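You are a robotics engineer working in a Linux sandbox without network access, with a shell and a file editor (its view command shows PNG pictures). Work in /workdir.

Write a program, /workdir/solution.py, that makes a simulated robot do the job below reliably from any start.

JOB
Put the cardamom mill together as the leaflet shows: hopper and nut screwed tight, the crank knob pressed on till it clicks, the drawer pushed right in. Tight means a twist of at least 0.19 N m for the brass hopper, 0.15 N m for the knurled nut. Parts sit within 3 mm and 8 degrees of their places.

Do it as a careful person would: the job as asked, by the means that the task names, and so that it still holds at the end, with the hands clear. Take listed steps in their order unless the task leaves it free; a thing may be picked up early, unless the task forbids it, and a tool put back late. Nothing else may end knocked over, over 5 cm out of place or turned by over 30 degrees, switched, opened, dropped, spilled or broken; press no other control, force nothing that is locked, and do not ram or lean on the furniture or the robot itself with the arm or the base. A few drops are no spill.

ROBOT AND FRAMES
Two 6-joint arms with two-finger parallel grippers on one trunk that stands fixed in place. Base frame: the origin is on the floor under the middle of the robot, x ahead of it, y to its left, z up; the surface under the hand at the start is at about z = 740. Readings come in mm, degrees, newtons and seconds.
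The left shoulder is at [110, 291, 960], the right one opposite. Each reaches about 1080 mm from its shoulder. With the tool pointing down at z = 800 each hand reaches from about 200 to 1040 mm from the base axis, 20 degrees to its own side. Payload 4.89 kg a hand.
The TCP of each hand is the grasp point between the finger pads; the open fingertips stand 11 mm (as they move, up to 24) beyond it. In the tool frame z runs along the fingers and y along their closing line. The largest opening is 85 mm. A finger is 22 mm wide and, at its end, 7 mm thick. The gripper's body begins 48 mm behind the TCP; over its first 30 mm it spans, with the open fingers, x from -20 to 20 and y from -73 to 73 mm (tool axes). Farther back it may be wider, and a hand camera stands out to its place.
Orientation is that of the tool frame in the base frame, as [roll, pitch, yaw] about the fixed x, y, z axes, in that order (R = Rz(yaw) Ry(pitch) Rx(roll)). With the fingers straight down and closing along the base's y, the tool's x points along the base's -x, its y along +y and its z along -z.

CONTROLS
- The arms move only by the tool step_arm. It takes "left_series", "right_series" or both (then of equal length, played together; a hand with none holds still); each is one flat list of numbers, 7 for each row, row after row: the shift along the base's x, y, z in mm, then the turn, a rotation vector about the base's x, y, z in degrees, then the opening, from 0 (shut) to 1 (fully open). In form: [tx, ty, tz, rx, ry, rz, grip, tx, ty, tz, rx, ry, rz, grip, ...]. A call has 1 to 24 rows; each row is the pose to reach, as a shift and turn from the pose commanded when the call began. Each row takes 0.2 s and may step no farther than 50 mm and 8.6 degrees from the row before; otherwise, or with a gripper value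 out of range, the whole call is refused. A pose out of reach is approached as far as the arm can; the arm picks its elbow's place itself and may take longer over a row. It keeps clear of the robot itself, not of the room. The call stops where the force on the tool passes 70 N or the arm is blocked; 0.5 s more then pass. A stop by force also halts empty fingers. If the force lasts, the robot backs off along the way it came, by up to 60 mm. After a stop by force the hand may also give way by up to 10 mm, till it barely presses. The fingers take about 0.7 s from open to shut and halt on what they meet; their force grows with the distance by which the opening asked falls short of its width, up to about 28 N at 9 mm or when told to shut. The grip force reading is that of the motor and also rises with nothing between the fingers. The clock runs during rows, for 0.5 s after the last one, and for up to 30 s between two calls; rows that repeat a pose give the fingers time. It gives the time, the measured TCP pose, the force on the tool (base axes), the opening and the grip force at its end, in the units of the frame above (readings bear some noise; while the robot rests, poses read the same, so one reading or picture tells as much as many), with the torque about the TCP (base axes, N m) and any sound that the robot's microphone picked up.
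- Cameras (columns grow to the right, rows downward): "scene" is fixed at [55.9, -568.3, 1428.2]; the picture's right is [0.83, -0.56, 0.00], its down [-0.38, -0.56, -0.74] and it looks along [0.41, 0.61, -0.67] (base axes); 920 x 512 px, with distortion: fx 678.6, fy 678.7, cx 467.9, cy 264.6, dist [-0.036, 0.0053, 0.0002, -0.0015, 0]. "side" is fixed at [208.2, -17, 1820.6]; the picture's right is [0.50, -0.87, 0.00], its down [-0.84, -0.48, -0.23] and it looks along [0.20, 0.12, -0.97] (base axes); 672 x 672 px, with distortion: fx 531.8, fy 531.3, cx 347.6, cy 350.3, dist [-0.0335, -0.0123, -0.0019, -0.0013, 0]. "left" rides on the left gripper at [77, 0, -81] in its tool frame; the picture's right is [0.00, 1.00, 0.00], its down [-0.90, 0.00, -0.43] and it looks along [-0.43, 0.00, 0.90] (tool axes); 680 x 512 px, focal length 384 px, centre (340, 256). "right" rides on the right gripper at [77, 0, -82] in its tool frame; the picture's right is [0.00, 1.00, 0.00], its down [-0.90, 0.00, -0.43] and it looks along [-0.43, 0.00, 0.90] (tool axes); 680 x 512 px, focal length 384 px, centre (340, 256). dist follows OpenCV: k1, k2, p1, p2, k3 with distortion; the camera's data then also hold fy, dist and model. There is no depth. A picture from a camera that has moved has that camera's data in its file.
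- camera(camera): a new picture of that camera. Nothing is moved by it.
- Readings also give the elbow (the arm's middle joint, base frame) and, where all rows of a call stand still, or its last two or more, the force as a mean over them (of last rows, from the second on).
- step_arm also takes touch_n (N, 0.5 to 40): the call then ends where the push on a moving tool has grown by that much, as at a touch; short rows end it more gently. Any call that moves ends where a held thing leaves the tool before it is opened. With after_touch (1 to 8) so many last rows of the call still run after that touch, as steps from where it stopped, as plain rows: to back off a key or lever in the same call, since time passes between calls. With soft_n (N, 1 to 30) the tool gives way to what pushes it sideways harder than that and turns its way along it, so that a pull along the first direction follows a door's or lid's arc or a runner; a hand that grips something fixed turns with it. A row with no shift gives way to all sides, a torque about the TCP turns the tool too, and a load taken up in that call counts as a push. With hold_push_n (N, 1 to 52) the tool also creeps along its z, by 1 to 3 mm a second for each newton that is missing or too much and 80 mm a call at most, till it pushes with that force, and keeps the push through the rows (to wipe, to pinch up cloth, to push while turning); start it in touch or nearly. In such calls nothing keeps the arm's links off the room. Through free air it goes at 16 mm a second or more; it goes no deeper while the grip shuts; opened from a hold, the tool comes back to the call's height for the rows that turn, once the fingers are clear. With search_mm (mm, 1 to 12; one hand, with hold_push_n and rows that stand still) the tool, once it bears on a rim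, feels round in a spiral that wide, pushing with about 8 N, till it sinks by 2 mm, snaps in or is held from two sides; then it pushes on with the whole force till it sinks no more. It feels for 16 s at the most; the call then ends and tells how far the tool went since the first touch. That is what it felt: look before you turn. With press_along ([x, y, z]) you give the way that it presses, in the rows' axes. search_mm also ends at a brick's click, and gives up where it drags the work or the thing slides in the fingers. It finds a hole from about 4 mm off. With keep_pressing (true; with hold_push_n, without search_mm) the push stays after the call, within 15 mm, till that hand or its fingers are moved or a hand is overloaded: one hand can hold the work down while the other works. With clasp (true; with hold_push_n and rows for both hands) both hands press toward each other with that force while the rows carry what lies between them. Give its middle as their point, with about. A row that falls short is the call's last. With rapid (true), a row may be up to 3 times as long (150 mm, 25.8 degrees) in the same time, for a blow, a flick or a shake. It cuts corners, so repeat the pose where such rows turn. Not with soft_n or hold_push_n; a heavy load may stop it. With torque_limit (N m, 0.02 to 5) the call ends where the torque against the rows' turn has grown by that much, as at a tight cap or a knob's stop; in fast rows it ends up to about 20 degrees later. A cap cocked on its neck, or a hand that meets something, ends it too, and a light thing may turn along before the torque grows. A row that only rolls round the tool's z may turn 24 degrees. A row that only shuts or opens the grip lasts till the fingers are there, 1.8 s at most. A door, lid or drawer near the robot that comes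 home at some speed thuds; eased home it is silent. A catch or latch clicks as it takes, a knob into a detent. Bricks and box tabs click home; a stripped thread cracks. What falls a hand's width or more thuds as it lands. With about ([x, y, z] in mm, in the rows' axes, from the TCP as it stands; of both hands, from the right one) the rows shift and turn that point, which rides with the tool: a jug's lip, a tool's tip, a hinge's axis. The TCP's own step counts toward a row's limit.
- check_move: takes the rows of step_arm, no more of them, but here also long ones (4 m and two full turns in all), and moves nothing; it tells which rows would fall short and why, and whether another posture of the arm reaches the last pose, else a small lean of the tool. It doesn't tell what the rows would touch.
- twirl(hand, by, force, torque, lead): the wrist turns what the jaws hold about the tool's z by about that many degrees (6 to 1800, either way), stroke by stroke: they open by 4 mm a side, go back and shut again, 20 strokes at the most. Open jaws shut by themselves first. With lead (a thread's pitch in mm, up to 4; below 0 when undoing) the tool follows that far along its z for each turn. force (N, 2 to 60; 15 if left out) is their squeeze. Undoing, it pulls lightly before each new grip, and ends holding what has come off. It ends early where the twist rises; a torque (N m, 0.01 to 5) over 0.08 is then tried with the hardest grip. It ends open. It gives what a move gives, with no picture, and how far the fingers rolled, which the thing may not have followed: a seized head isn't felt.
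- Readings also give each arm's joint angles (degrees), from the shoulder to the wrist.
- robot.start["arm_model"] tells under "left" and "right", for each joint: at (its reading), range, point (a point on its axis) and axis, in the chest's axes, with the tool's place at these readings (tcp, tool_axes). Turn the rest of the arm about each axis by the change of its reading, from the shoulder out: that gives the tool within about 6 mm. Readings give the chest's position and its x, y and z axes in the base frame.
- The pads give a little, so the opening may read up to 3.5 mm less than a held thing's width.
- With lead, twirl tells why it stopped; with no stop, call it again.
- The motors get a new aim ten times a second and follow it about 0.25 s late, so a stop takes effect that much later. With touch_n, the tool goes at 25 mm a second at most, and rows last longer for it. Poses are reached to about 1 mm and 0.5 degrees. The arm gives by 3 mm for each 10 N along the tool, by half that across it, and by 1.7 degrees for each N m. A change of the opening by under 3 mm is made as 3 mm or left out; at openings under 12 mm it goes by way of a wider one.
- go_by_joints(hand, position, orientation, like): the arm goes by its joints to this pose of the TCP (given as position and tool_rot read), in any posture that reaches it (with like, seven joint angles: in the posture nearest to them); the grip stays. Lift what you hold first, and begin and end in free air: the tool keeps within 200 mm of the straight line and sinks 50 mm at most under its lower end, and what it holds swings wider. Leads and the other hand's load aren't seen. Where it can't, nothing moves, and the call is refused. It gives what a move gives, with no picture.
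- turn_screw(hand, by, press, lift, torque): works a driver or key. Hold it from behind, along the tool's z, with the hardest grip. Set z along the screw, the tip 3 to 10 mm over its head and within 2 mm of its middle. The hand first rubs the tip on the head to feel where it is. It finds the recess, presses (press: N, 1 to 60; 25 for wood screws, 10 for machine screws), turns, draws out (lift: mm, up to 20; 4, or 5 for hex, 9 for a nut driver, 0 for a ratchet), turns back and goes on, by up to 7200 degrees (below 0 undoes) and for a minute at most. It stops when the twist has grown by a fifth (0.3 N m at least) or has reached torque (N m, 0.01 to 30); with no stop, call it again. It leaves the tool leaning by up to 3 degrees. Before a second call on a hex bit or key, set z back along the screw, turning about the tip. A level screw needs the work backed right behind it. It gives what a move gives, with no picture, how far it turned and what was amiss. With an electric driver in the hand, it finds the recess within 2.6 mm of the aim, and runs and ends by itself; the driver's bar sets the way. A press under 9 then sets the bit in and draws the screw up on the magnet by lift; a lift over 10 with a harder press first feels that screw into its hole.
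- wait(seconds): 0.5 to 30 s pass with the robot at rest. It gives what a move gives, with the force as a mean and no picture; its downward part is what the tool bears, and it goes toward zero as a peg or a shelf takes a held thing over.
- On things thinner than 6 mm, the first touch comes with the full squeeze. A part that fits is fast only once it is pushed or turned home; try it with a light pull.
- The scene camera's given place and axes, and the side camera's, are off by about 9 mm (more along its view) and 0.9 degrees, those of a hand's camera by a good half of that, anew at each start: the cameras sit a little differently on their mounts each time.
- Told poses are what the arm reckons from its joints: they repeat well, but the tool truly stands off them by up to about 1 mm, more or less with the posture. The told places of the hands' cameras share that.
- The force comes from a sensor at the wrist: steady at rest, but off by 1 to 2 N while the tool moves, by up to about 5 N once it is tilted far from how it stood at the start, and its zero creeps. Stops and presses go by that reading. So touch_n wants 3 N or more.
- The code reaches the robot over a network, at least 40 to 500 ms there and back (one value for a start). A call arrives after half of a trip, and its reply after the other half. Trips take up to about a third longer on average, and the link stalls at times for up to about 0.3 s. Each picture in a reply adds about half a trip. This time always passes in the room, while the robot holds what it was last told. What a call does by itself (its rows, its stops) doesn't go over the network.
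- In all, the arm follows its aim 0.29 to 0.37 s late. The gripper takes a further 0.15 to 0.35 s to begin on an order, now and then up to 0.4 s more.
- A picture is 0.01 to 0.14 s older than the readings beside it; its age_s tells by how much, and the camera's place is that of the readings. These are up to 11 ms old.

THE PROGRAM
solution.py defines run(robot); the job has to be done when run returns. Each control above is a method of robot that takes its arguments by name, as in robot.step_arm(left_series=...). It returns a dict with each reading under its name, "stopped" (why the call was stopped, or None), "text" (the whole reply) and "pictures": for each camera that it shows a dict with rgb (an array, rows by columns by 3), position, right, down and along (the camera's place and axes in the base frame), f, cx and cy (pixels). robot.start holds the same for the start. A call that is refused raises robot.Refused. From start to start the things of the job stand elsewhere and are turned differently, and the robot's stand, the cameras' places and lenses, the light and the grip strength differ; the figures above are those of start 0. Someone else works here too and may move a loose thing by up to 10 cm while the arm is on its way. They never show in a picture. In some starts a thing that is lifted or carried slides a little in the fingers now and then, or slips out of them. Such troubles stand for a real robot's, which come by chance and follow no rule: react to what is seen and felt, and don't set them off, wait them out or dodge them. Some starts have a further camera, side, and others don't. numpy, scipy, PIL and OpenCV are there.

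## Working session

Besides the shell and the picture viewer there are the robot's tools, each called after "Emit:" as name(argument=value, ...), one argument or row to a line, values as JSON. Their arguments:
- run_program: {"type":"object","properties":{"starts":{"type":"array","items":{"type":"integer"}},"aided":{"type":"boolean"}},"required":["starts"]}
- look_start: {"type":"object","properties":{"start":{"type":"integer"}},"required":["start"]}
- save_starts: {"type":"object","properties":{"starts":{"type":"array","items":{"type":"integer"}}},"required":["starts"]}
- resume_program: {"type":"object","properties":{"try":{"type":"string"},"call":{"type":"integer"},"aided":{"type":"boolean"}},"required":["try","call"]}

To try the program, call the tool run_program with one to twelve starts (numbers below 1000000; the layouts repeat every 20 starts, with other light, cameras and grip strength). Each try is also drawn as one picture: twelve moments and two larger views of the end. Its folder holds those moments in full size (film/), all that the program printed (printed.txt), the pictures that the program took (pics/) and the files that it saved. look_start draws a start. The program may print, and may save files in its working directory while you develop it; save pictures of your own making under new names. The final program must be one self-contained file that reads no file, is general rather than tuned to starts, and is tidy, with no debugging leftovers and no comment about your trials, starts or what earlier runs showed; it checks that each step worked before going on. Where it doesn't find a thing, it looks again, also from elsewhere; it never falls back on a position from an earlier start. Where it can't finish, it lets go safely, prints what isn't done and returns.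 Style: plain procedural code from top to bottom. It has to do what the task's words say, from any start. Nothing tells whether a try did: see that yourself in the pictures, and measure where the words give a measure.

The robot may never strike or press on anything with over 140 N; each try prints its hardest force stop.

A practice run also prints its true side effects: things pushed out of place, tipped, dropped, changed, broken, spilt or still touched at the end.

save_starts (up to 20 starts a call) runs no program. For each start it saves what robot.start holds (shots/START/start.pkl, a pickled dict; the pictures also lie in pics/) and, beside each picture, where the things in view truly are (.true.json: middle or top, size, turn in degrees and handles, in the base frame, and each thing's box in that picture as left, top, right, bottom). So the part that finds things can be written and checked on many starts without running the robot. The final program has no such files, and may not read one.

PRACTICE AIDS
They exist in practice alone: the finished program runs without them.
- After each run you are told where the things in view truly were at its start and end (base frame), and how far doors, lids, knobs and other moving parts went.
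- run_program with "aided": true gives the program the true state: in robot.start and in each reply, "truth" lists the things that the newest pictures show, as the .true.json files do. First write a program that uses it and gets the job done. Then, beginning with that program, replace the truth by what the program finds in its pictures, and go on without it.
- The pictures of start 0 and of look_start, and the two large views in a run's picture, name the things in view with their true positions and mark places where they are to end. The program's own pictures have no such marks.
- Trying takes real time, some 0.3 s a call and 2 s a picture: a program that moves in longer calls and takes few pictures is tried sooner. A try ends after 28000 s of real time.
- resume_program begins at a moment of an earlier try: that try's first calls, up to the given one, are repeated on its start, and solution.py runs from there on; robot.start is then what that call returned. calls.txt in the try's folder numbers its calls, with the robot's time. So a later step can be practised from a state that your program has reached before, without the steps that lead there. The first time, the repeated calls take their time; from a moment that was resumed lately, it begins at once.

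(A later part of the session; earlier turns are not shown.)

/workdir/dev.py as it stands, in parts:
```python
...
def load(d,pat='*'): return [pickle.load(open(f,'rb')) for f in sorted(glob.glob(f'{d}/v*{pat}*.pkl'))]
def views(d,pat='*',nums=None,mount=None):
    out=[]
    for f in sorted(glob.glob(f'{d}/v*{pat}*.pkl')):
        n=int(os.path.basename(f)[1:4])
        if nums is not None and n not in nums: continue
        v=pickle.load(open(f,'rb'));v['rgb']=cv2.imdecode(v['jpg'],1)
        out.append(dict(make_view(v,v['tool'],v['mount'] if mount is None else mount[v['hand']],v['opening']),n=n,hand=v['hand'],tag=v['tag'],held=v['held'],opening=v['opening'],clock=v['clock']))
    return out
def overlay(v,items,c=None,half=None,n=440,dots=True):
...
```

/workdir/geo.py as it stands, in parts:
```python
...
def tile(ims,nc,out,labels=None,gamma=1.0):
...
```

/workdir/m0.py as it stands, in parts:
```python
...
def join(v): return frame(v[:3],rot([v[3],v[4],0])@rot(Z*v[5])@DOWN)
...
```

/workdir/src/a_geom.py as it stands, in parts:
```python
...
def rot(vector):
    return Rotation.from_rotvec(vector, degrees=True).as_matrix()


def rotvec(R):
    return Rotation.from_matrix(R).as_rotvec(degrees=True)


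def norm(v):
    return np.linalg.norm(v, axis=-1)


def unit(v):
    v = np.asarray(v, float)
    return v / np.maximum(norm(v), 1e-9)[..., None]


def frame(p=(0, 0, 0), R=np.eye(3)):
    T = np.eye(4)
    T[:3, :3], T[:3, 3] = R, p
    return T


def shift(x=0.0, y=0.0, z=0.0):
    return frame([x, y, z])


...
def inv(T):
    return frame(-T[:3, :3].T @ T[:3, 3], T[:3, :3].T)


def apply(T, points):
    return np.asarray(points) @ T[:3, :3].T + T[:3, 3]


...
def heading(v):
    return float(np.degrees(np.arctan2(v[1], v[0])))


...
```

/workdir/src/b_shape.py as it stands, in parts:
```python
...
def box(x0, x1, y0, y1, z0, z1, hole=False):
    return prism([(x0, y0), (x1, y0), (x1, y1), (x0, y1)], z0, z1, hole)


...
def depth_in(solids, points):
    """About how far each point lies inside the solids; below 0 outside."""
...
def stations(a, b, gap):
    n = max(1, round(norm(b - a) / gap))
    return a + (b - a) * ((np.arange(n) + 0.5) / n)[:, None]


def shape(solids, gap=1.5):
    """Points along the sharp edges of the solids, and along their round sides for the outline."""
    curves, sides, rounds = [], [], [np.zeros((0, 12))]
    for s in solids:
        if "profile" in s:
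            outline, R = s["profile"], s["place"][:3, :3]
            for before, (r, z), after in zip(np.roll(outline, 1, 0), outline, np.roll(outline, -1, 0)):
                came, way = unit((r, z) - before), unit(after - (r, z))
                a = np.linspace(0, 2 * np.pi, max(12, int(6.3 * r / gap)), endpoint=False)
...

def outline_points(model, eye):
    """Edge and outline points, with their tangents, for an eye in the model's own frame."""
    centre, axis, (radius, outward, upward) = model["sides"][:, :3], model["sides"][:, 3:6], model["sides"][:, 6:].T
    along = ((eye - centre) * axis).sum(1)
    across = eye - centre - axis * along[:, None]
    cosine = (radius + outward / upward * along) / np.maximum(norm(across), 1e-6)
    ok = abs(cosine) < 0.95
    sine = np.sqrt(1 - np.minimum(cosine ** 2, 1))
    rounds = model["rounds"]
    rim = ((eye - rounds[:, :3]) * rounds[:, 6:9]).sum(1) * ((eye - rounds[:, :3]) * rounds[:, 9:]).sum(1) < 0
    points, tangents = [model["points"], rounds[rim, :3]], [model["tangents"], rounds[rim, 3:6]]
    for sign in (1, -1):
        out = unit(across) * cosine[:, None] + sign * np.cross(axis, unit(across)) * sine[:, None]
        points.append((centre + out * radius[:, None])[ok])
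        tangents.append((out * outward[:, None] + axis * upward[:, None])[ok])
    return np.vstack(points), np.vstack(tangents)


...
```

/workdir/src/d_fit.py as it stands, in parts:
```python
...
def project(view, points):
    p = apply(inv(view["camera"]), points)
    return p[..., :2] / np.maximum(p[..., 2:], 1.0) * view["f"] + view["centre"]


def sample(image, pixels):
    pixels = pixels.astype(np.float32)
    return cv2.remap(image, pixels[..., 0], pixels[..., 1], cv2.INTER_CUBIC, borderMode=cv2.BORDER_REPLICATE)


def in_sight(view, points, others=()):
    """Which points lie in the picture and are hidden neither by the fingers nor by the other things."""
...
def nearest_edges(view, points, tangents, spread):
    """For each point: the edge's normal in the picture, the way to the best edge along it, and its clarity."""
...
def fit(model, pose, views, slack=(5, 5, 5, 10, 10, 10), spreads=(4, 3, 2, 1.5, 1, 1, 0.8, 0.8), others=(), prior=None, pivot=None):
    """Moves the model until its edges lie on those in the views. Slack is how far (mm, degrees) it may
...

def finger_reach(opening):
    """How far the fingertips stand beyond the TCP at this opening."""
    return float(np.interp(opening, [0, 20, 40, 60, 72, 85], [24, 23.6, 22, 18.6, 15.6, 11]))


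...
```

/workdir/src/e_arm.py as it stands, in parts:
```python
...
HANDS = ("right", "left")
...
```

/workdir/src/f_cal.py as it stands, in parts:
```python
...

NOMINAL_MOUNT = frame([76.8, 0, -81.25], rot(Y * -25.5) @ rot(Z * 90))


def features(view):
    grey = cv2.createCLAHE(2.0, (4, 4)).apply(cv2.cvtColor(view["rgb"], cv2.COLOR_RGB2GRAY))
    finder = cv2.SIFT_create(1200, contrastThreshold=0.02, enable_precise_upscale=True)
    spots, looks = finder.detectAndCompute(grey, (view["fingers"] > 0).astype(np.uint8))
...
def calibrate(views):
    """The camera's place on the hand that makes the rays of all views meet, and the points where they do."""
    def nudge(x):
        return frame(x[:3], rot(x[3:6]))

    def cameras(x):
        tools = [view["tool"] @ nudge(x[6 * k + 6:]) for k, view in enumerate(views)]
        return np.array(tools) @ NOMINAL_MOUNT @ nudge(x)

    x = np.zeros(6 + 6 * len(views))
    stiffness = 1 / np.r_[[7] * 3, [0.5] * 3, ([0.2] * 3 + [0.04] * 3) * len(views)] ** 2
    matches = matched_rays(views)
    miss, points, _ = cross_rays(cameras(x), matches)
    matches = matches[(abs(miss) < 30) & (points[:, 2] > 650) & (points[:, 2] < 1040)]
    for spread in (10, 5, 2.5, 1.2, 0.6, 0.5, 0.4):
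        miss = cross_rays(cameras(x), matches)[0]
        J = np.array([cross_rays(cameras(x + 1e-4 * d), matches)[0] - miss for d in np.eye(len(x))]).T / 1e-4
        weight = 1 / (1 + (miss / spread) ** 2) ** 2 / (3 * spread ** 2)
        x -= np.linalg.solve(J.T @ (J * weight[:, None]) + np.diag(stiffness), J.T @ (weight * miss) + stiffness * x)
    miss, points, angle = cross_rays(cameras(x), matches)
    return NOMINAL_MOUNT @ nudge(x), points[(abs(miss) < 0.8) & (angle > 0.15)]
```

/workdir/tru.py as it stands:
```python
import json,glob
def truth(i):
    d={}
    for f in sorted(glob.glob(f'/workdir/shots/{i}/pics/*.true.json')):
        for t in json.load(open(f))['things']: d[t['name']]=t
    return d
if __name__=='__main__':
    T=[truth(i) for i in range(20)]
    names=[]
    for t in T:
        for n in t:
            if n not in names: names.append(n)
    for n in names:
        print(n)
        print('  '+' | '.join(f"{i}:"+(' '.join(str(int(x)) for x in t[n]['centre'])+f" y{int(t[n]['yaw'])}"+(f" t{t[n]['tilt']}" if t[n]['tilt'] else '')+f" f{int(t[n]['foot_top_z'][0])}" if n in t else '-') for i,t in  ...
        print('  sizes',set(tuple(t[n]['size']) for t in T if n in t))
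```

View /workdir/v/a.png

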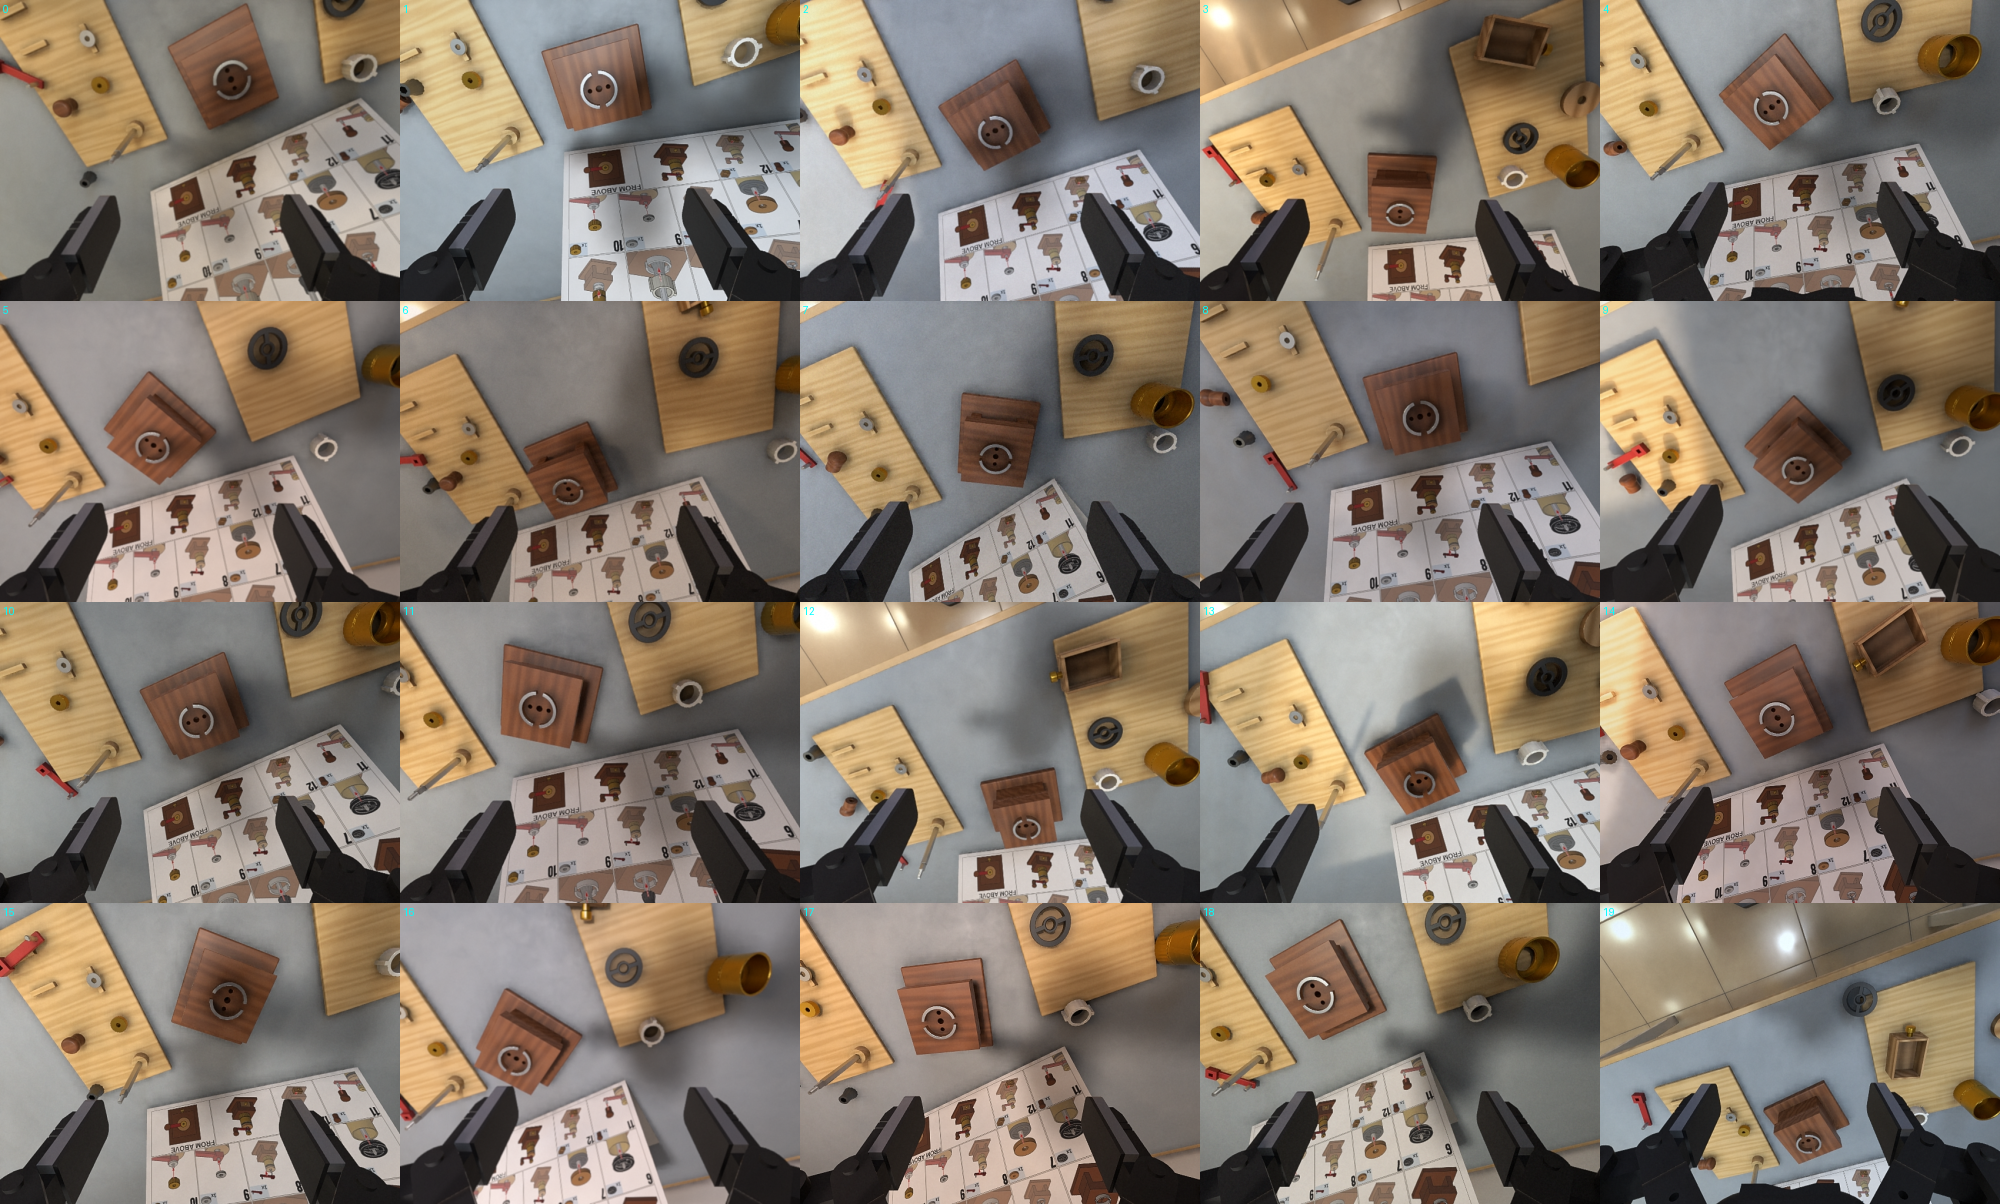

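```bash
cd /workdir && cat > t3.py <<'EOF'
from dev import *
import sys
out={}
for i in range(20):
    V=views(glob.glob(f'runs/*start{100+i}')[0]);s=f'{i:2d}';out[i]={}
    for h in HANDS:
        W=[v for v in V if v['hand']==h]
        M,P=calibrate(W);out[i][h]=(M,P)
        # jackknife
        J=np.array([np.r_[(m:=calibrate(W[:k]+W[k+1:])[0])[:3,3]-M[:3,3],rotvec(m[:3,:3]@M[:3,:3].T)] for k in (0,2,4)])
        s+=f' | {M[:3,3]-NOMINAL_MOUNT[:3,3]} {len(P)} {(P[:,2]>800).sum()} jk {abs(J[:,:3]).max(0)} {abs(J[:,3:]).max():.2f}'
    print(s,flush=True)
pickle.dump(out,open('cal20.pkl','wb'))
EOF
python3 t3.py
```

```text
 0 | [-6.42 -1.87 10.08] 318 59 jk [0.25 1.08 1.74] 0.14 | [ 2.01  0.17 -1.37] 598 328 jk [0.63 0.15 0.42] 0.06
 1 | [ 4.85 -1.13  2.4 ] 205 33 jk [0.88 0.29 1.95] 0.18 | [-4.59  1.27  0.86] 466 203 jk [0.25 0.29 0.18] 0.04
 2 | [-1.62  0.46 -3.69] 414 157 jk [0.29 0.64 0.91] 0.09 | [-2.55  0.48  1.19] 433 221 jk [0.22 0.27 0.29] 0.04
 3 | [-9.98 -4.29 16.47] 332 37 jk [0.69 0.46 1.25] 0.16 | [0.32 3.53 3.2 ] 248 40 jk [0.74 0.38 0.67] 0.08
 4 | [ 1.47 -2.2  -3.5 ] 455 229 jk [0.16 0.67 0.42] 0.09 | [  0.97  -0.58 -10.82] 339 143 jk [0.11 0.82 0.5 ] 0.05
 5 | [ 3.41  0.17 -6.32] 368 169 jk [0.56 0.7  1.16] 0.14 | [2.15 4.21 3.52] 461 172 jk [0.63 0.74 0.35] 0.07
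 6 | [-3.71 -4.63 -2.04] 309 112 jk [0.12 0.23 0.49] 0.07 | [6.09 1.73 0.69] 359 102 jk [0.58 0.32 0.21] 0.08
 7 | [ 2.15 -0.44  7.69] 510 135 jk [0.43 0.46 0.73] 0.06 | [-2.38 -0.12  6.2 ] 192 41 jk [0.68 0.28 0.62] 0.11
 8 | [-5.21 -1.12  4.51] 197 105 jk [0.09 0.53 1.11] 0.14 | [-0.68  5.52  5.02] 442 228 jk [0.31 0.56 1.16] 0.14
 9 | [-0.57  1.54 -3.34] 535 68 jk [0.32 0.37 0.24] 0.04 | [-7.4  -4.45  3.24] 345 86 jk [0.82 0.52 0.84] 0.11
10 | [-5.88 -2.53  2.54] 258 98 jk [0.96 1.14 0.88] 0.13 | [ 3.6  -0.05 -4.91] 439 222 jk [0.11 0.14 0.49] 0.05
11 | [ 0.74 -3.54  1.55] 311 134 jk [0.62 0.3  0.74] 0.05 | [-3.14 -1.66  7.96] 418 201 jk [0.23 0.2  0.71] 0.03
12 | [-0.75  5.58  4.34] 313 56 jk [0.37 0.22 0.77] 0.03 | [-3.34  0.8  -1.11] 313 45 jk [0.35 0.46 1.36] 0.09
13 | [-6.95 -4.62  7.55] 297 44 jk [0.52 0.65 1.65] 0.12 | [ 1.34 -0.51  1.82] 518 231 jk [1.2  1.21 0.83] 0.15
14 | [ 0.75  0.91 -5.63] 598 328 jk [0.47 0.54 0.84] 0.11 | [-3.95  2.94 -0.61] 289 83 jk [0.52 0.64 0.67] 0.12
15 | [-1.05  1.5  -3.2 ] 291 144 jk [0.57 0.38 0.3 ] 0.08 | [-2.8   2.53  5.14] 422 168 jk [0.13 0.44 0.61] 0.09
16 | [ 1.   -3.81 -4.54] 391 164 jk [0.45 0.72 1.12] 0.18 | [-5.41 -0.52  0.54] 320 64 jk [1.48 0.29 0.42] 0.07
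17 | [-0.05 -4.47  9.21] 384 211 jk [0.77 0.55 0.89] 0.15 | [ 2.51 -0.16 -3.26] 330 83 jk [1.38 1.02 0.75] 0.12
18 | [-4.62  0.46  1.79] 350 232 jk [0.05 0.18 0.15] 0.05 | [-2.09  2.13 -4.29] 188 43 jk [0.38 0.97 1.11] 0.09
19 | [  5.36  -1.22 -11.62] 273 23 jk [0.81 0.09 0.58] 0.10 | [  1.18   2.91 -12.48] 242 9 jk [0.31 0.21 1.41] 0.13
```

```bash
cd /workdir && cat > t3.py <<'EOF'
from dev import *
cal=pickle.load(open('cal20.pkl','rb'))
F=shape([box(-11,11,42.6,49.6,-26.5,11),box(-11,11,-49.6,-42.6,-26.5,11)],1)
ims=[]
for i,n in ((1,2),(3,1),(19,7)):
    v=views(glob.glob(f'runs/*start{100+i}')[0],nums=[n],mount={h:cal[i][h][0] for h in HANDS})[0];v['fingers'][:]=1e4
    print(v['opening'])
    ims+=[overlay(v,[(F,v['tool'])],apply(v['tool'],[0,s*46,-8]),32,480,d) for s,d in((1,True),(-1,False))]
tile(ims,3,'v/a.png',gamma=0.7)
EOF
python3 t3.py
```

```text
85.2
85.1
85.0
```

View /workdir/v/a.png

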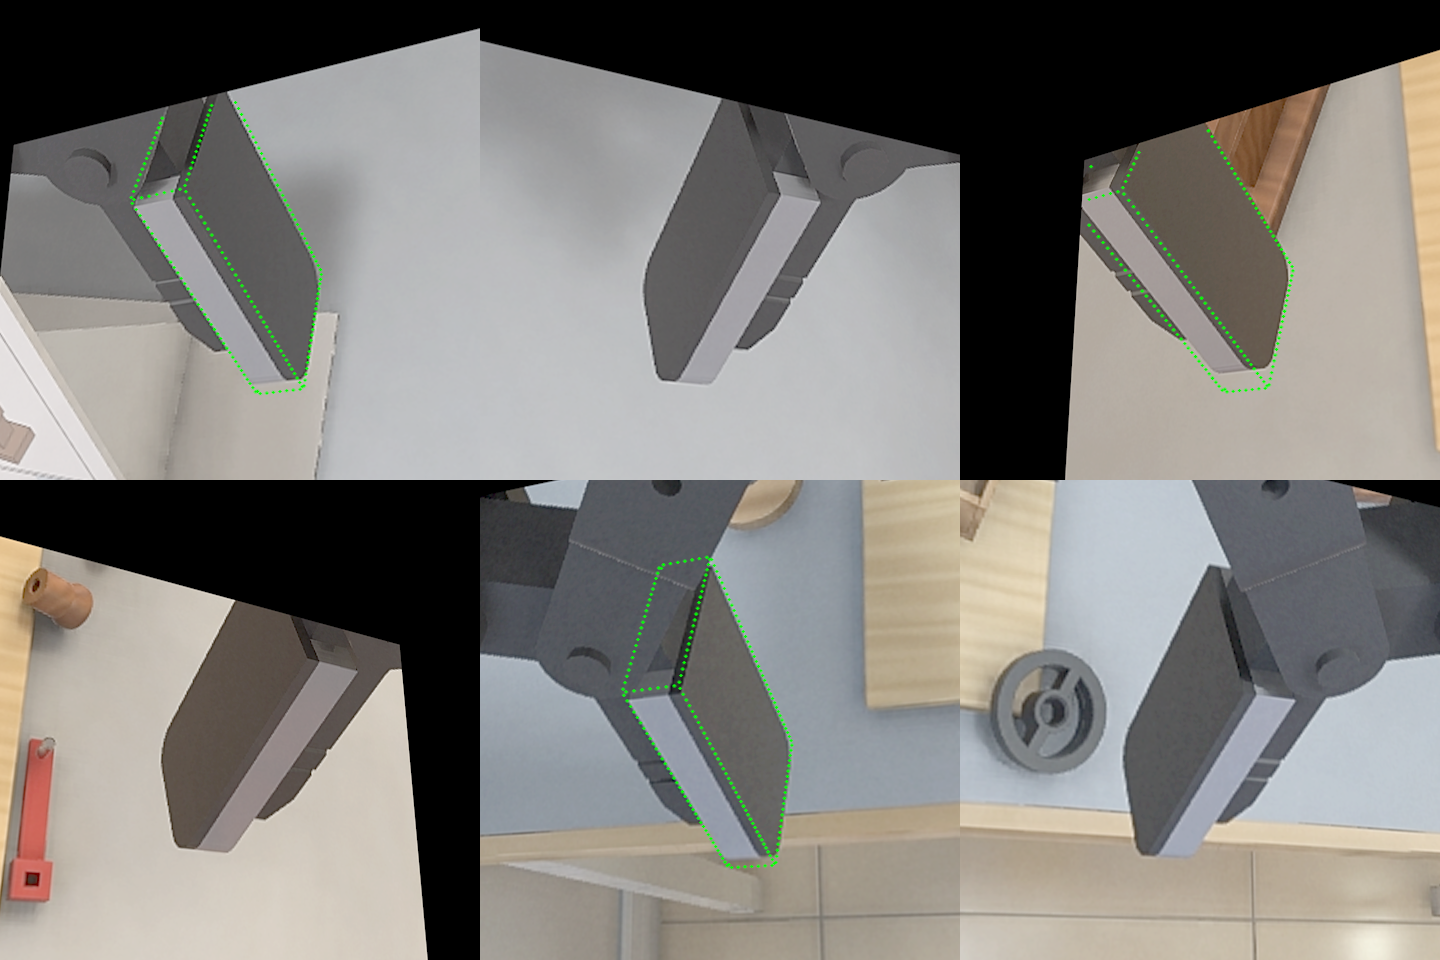

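```bash
cd /workdir && cat > t3.py <<'EOF'
from dev import *
cal=pickle.load(open('cal20.pkl','rb'))
VV=[]
for i in range(20):
    V=views(glob.glob(f'runs/*start{100+i}')[0],mount={h:cal[i][h][0] for h in HANDS})
    for h in HANDS:
        W=[v for v in V if v['hand']==h]
        VV.append(dict(W[0],image=np.mean([v['image'] for v in W],0),camera=cal[i][h][0],fingers=np.full((512,680),1e4,np.float32),grain=W[0]['grain']))
pickle.dump(VV,open('/tmp/fing.pkl','wb'))
EOF
python3 t3.py; cat > t4.py <<'EOF'
from dev import *
VV=pickle.load(open('/tmp/fing.pkl','rb'))
L=np.array([[-11,42.6,-22,-11,42.6,6],[-6,42.6,11,7,42.6,11],[11,43.8,-24,11,43.8,6],[11,49.6,-24,11,49.6,6],[11,44.5,-26.5,11,48.5,-26.5],[11,44.5,9.5,11,48,9.5]],float)
D=np.array([X,Z,Y,Y,Z,Z])
def model(L):
    P=[];T=[];I=[]
    for k,l in enumerate(L):
        for s in(1,-1):
            p=stations(l[:3],l[3:],0.7)*[1,s,1];P.append(p);T.append(np.tile(unit(p[-1]-p[0]),(len(p),1)));I+=[(k,s)]*len(p)
    P=np.vstack(P);I=np.array(I)
    return dict(solids=[],points=P,tangents=np.vstack(T),sides=np.zeros((0,9)),rounds=np.zeros((0,12)),middle=np.zeros(3),reach=0,curve=I[:,0]),I
for it in range(5):
    m,I=model(L);R=[];Ts=[]
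    for v in VV:
        T,s=max((fit(m,shift(0,0,z),[v],(3,3,3,.12,.12,.12),(4,3,2,1.5,1,.8,.8,.8),prior=np.eye(4),pivot=v['camera'][:3,3]) for z in (-1.5,0,1.5)),key=lambda r:r[1]);Ts.append(np.r_[T[:3,3],s])
        w=apply(T,m['points']);ok=in_sight(v,w);n,off,cl=nearest_edges(v,w,m['tangents'],1.5)
        g=((project(v,w+.1*D[I[:,0]]*np.c_[np.ones(len(I)),I[:,1],np.ones(len(I))])-project(v,w))*n).sum(1)*10
        R.append([np.median((off/g)[ok&(I[:,0]==k)]) if (ok&(I[:,0]==k)).any() else np.nan for k in range(len(L))]+[np.mean(cl[ok&(I[:,0]==k)]) for k in range(len(L))])
    R=np.array(R);Ts=np.array(Ts);print(np.nanmedian(R,0),np.nanstd(R[:,:len(L)],0),'T',Ts.mean(0),Ts.std(0))
    L+=np.tile(np.nanmedian(R,0)[:len(L),None]*D,2);L[:,[0,3]]+=Ts[:,0].mean();L[:,[2,5]]+=Ts[:,2].mean()
print(L);print(Ts.T)
EOF
python3 t4.py 2>&1 | grep -v -i -e warn -e 'ret =' -e 'return'
```

```text
[-0.2   0.07  0.05 -0.65 -0.03 -0.16  0.99  0.99  0.99  0.95  0.99  0.36] [0.08 0.05 0.05 0.04 0.02 0.65] T [ 0.56 -0.04 -0.22  0.71] [0.5  0.4  0.52 0.02]
[ 0.01  0.02  0.01 -0.   -0.01 -0.11  0.99  0.99  1.    0.96  0.99  0.35] [0.07 0.05 0.04 0.02 0.02 0.58] T [ 0.01 -0.04 -0.02  0.93] [0.49 0.41 0.52 0.02]
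[ 0.01  0.    0.    0.   -0.   -0.38  0.99  0.99  1.    0.96  0.99  0.33] [0.07 0.04 0.04 0.02 0.02 0.6 ] T [-0.01 -0.04  0.    0.93] [0.49 0.4  0.52 0.02]
[ 0.    0.    0.    0.    0.   -0.37  0.99  0.99  1.    0.96  0.99  0.56] [0.06 0.04 0.04 0.02 0.02 0.67] T [-0.01 -0.04  0.    0.93] [0.49 0.4  0.52 0.02]
[ 0.   -0.    0.    0.    0.   -1.17  0.99  0.99  1.    0.96  0.99  0.94] [0.06 0.05 0.04 0.02 0.02 0.28] T [-0.   -0.04  0.    0.93] [0.49 0.4  0.52 0.02]
[[-10.62  42.6  -22.23 -10.62  42.6    5.77]
 [ -5.44  42.6   10.85   7.56  42.6   10.85]
 [ 11.56  43.87 -24.23  11.56  43.87   5.77]
 [ 11.56  48.96 -24.23  11.56  48.96   5.77]
 [ 11.56  44.5  -26.77  11.56  48.5  -26.77]
 [ 11.56  44.5    7.08  11.56  48.     7.08]]
[[-0.07  0.5   0.24  0.08  0.05 -0.08 -0.66 -0.25  0.04 -0.07 -0.17  0.09  0.36  0.64 -0.28  0.52 -0.09 -0.02  0.1  -0.    1.67 -0.2  -0.2   0.15 -0.13  0.21 -0.29  0.1  -0.07 -0.05 -0.53  0.29
  -0.97  0.38 -0.76 -0.02 -0.25 -1.33  0.94 -0.09]
 [-0.16  0.25  0.15  0.22 -0.22 -0.23 -0.09 -0.63  0.03 -0.25 -0.01  0.05 -0.14  0.12 -0.26 -0.46 -0.07 -0.17 -0.19 -0.73  1.48  0.14  0.46 -0.34  0.62 -0.    0.18  0.41 -0.3   0.32 -0.64  0.24
  -0.77 -0.16 -0.06 -0.67  0.03  0.22 -0.26  0.16]
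 [ 0.27 -0.21  0.64 -0.63  0.44 -0.67 -0.58 -0.06 -0.22  0.03  0.03 -0.03  0.46  1.34 -0.3  -1.18  0.62 -0.35  0.09 -0.33  0.04 -0.08  0.49 -0.19  0.11 -0.21 -0.12 -0.49  0.08  0.39  0.24  0.44
  -0.04  0.52 -0.02 -0.12 -0.26 -1.5   0.41  1.03]
 [ 0.95  0.88  0.94  0.95  0.88  0.93  0.94  0.95  0.9   0.94  0.94  0.92  0.94  0.92  0.94  0.93  0.94  0.93  0.96  0.94  0.93  0.94  0.95  0.94  0.95  0.93  0.95  0.95  0.92  0.94  0.87  0.94
   0.93  0.9   0.94  0.94  0.95  0.94  0.94  0.95]]
```

```bash
cd /workdir && python3 - <<'EOF'
s=open('src/b_shape.py').read()
a=s.index('def shape(');b=s.index('def outline_points')
new='''def shape(solids, gap=1.5, lines=()):
    """Points along the lines and the sharp edges of the solids, and along their round sides for the outline."""
    def straight(a, b):
        points = stations(np.array(a), np.array(b), gap)
        return np.c_[points, np.tile(unit(np.subtract(b, a)), (len(points), 1))]

    edges, sides, rounds, hulls = [straight(a, b) for a, b in lines], [], [np.zeros((0, 12))], []
    for s in solids:
        curves = []
        if "profile" in s:
            outline, R, hull = s["profile"], s["place"][:3, :3], []
            for before, (r, z), after in zip(np.roll(outline, 1, 0), outline, np.roll(outline, -1, 0)):
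                came, way = unit((r, z) - before), unit(after - (r, z))
                a = np.linspace(0, 2 * np.pi, max(12, int(6.3 * r / gap)), endpoint=False)
                ring = np.c_[np.cos(a), np.sin(a), 0 * a]
                circle = np.c_[apply(s["place"], ring * r + Z * z), np.cross(Z, ring) @ R.T]
                hull.append(circle[:, :3])
                if r > 0 and came @ way < 0.75:
                    curves.append(circle)
                elif r > 0 and came[0] * way[1] > came[1] * way[0]:
                    rounds.append(np.hstack([circle, *((ring * d[1] - Z * d[0]) @ R.T for d in (came, way))]))
                if way[1] > 0.3:
                    sides += [[*apply(s["place"], Z * h), *R[:, 2], radius, *way]
                              for radius, h in stations(np.array([r, z]), after, gap)]
        else:
            hull = low, high = [np.c_[s["outline"], np.full(len(s["outline"]), z)] for z in (s["low"], s["high"])]
            curves = [straight(a, b) for a, b in [*zip(low, np.roll(low, 1, 0)), *zip(high, np.roll(high, 1, 0)), *zip(low, high)]]
        if not s["hole"]:
            hulls.append(np.vstack(hull))
        curves = np.vstack(curves)
        u = unit(np.cross(curves[:, 3:], [0.31, 0.52, 0.79]))
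        v = np.cross(curves[:, 3:], u)
        filled = sum((depth_in(solids, curves[:, :3] + 0.7 * (np.cos(a) * u + np.sin(a) * v)) > 0).astype(int)
                     for a in np.linspace(0, 2 * np.pi, 24, endpoint=False))
        edges.append(curves[(abs(filled - 12) > 1) & (filled > 2) & (filled < 21)])
    edges, rounds = np.vstack(edges), np.vstack(rounds)
    corners = np.vstack([edges[:, :3], rounds[:, :3], *hulls])
    low, high = corners.min(0), corners.max(0)
    probes = np.random.default_rng(0).uniform(low, high, (1500, 3))
    return dict(solids=solids, points=edges[:, :3], tangents=edges[:, 3:], sides=np.reshape(sides, (-1, 9)), rounds=rounds,
                hulls=hulls, corners=corners, inside=probes[depth_in(solids, probes) > 0.6][:150],
                middle=(low + high) / 2, reach=norm(high - low) / 2)


'''
s=s[:a]+new+s[b:]
open('src/b_shape.py','w').write(s)
s=open('src/d_fit.py').read()
s=''.join(l for l in s.splitlines(True) if '# DEV' not in l)
open('src/d_fit.py','w').write(s)
s=open('src/f_cal.py').read()
s=s.replace('''NOMINAL_MOUNT = frame([76.8, 0, -81.25], rot(Y * -25.5) @ rot(Z * 90))
''','''NOMINAL_MOUNT = frame([76.8, 0, -81.25], rot(Y * -25.5) @ rot(Z * 90))
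OPEN_FINGERS = shape([], 0.7, [line for s in (1, -1) for line in (
    [(-10.6, 42.6 * s, -22), (-10.6, 42.6 * s, 6)], [(-5.5, 42.6 * s, 10.85), (7.5, 42.6 * s, 10.85)],
    [(11.55, 43.87 * s, -24), (11.55, 43.87 * s, 6)], [(11.55, 48.96 * s, -24), (11.55, 48.96 * s, 6)],
    [(11.55, 44.5 * s, -26.77), (11.55, 48.5 * s, -26.77)])])
''')
s=s.replace('''    return NOMINAL_MOUNT @ nudge(x), points[(abs(miss) < 0.8) & (angle > 0.15)]
''','''    return NOMINAL_MOUNT @ nudge(x), points[(abs(miss) < 0.8) & (angle > 0.15)]


def calibrate_near(views, mount):
    """Refines the camera's place by where the open fingers show."""
    view = dict(views[0], image=np.mean([view["image"] for view in views], 0), camera=mount, fingers=views[0]["fingers"] + 1e4)
    pose, score = best_fit(OPEN_FINGERS, [shift(x, 0, z) for x in (-2, 0, 2) for z in (-2, 0, 2)], [view],
                           slack=(3, 3, 3, 0.12, 0.12, 0.12), prior=np.eye(4), pivot=mount[:3, 3])
    log('fingers', pose[:3, 3], '%.2f' % score)  # DEV
    return inv(pose) @ mount if score > 0.7 else mount
''')
open('src/f_cal.py','w').write(s)
s=open('src/d_fit.py').read()
s=s.replace('''def finger_reach(''','''def best_fit(model, poses, views, **options):
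    return max((fit(model, pose, views, **options) for pose in poses), key=lambda result: result[1])


def finger_reach(''')
open('src/d_fit.py','w').write(s)
EOF
cat >> dev.py <<'EOF'
def log(*a): print(*a)
def ps(T): return f"{T[:3,3]} yaw {heading(T[:3,0]):.1f} tilt {T[:2,2]*57.3}"
def survey_views(i):
    cal=pickle.load(open('/workdir/cal20b.pkl','rb'))[i]
    return views(glob.glob(f'/workdir/runs/02?_start{100+i}')[0],mount={h:cal[h][0] for h in HANDS}),np.vstack([cal[h][1] for h in HANDS])
EOF
cat > t3.py <<'EOF'
from dev import *
import dev
dev.log=lambda *a:None
cal=pickle.load(open('cal20.pkl','rb'))
for i in range(20):
    V=views(glob.glob(f'runs/*start{100+i}')[0])
    for h in HANDS:
        M=calibrate_near([v for v in V if v['hand']==h],cal[i][h][0]);print((M-cal[i][h][0])[:3,3].round(1),end='');cal[i][h]=(M,cal[i][h][1])
pickle.dump(cal,open('cal20b.pkl','wb'))
V,P=survey_views(0);t=truth(0)['draining board'];B=frame([*t['centre'][:2],740],rot(Z*t['yaw']))
ims=[]
for z,n in ((18,0),(27,4)):
    gx,gy=np.meshgrid(np.arange(-160,160,.25),np.arange(-95,95,.25));p=apply(B,np.dstack([gy,gx,gx*0+z]))
    im=sample(V[n]['rgb'],project(V[n],p)).copy()
    for k in range(-150,160,10): cv2.line(im,((k+160)*4,0),((k+160)*4,760),(0,0,255) if k%50 else (255,0,0),1)
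    for k in range(-90,95,10): cv2.line(im,(0,(k+95)*4),(1280,(k+95)*4),(0,0,255) if k%50 else (255,0,0),1)
    ims.append(im)
tile(ims,1,'v/a.png')
EOF
python3 t3.py
```

```text
[ 0.   0.2 -0.3][-0.6 -0.3  0.1][-0.3 -0.2 -0.7][-0.1 -0.3  0.6][-0.1  0.2 -0.5][0.  0.3 0.6][0.7 0.1 0.6][0.2 0.6 0. ][-0.1 -0.   0.1][ 0.   0.3 -0.1][ 0.2 -0.  -0. ][-0.1 -0.1 -0. ][-0.4  0.2 -0.5][-0.7 -0.1 -1.4][0.3 0.3 0.3][-0.6  0.5  1.1][ 0.   0.1 -0.7][-0.   0.1  0.3][-0.1  0.2 -0.1][-0.   0.8  0.3][-1.8 -1.5 -0.1][ 0.2 -0.1  0. ][ 0.2 -0.5 -0.5][-0.2  0.4  0.1][ 0.1 -0.7 -0.2][-0.3  0.   0.2][ 0.3 -0.2  0.1][-0.1 -0.4  0.5][ 0.   0.3 -0.1][ 0.  -0.4 -0.4][ 0.5  0.7 -0.3][-0.3 -0.3 -0.5][1.  0.8 0. ][-0.5  0.2 -0.6][0.8 0.1 0. ][0.  0.7 0.1][ 0.2 -0.   0.2][ 1.4 -0.2  1.5][-1.   0.3 -0.5][ 0.1 -0.2 -1.1]
```

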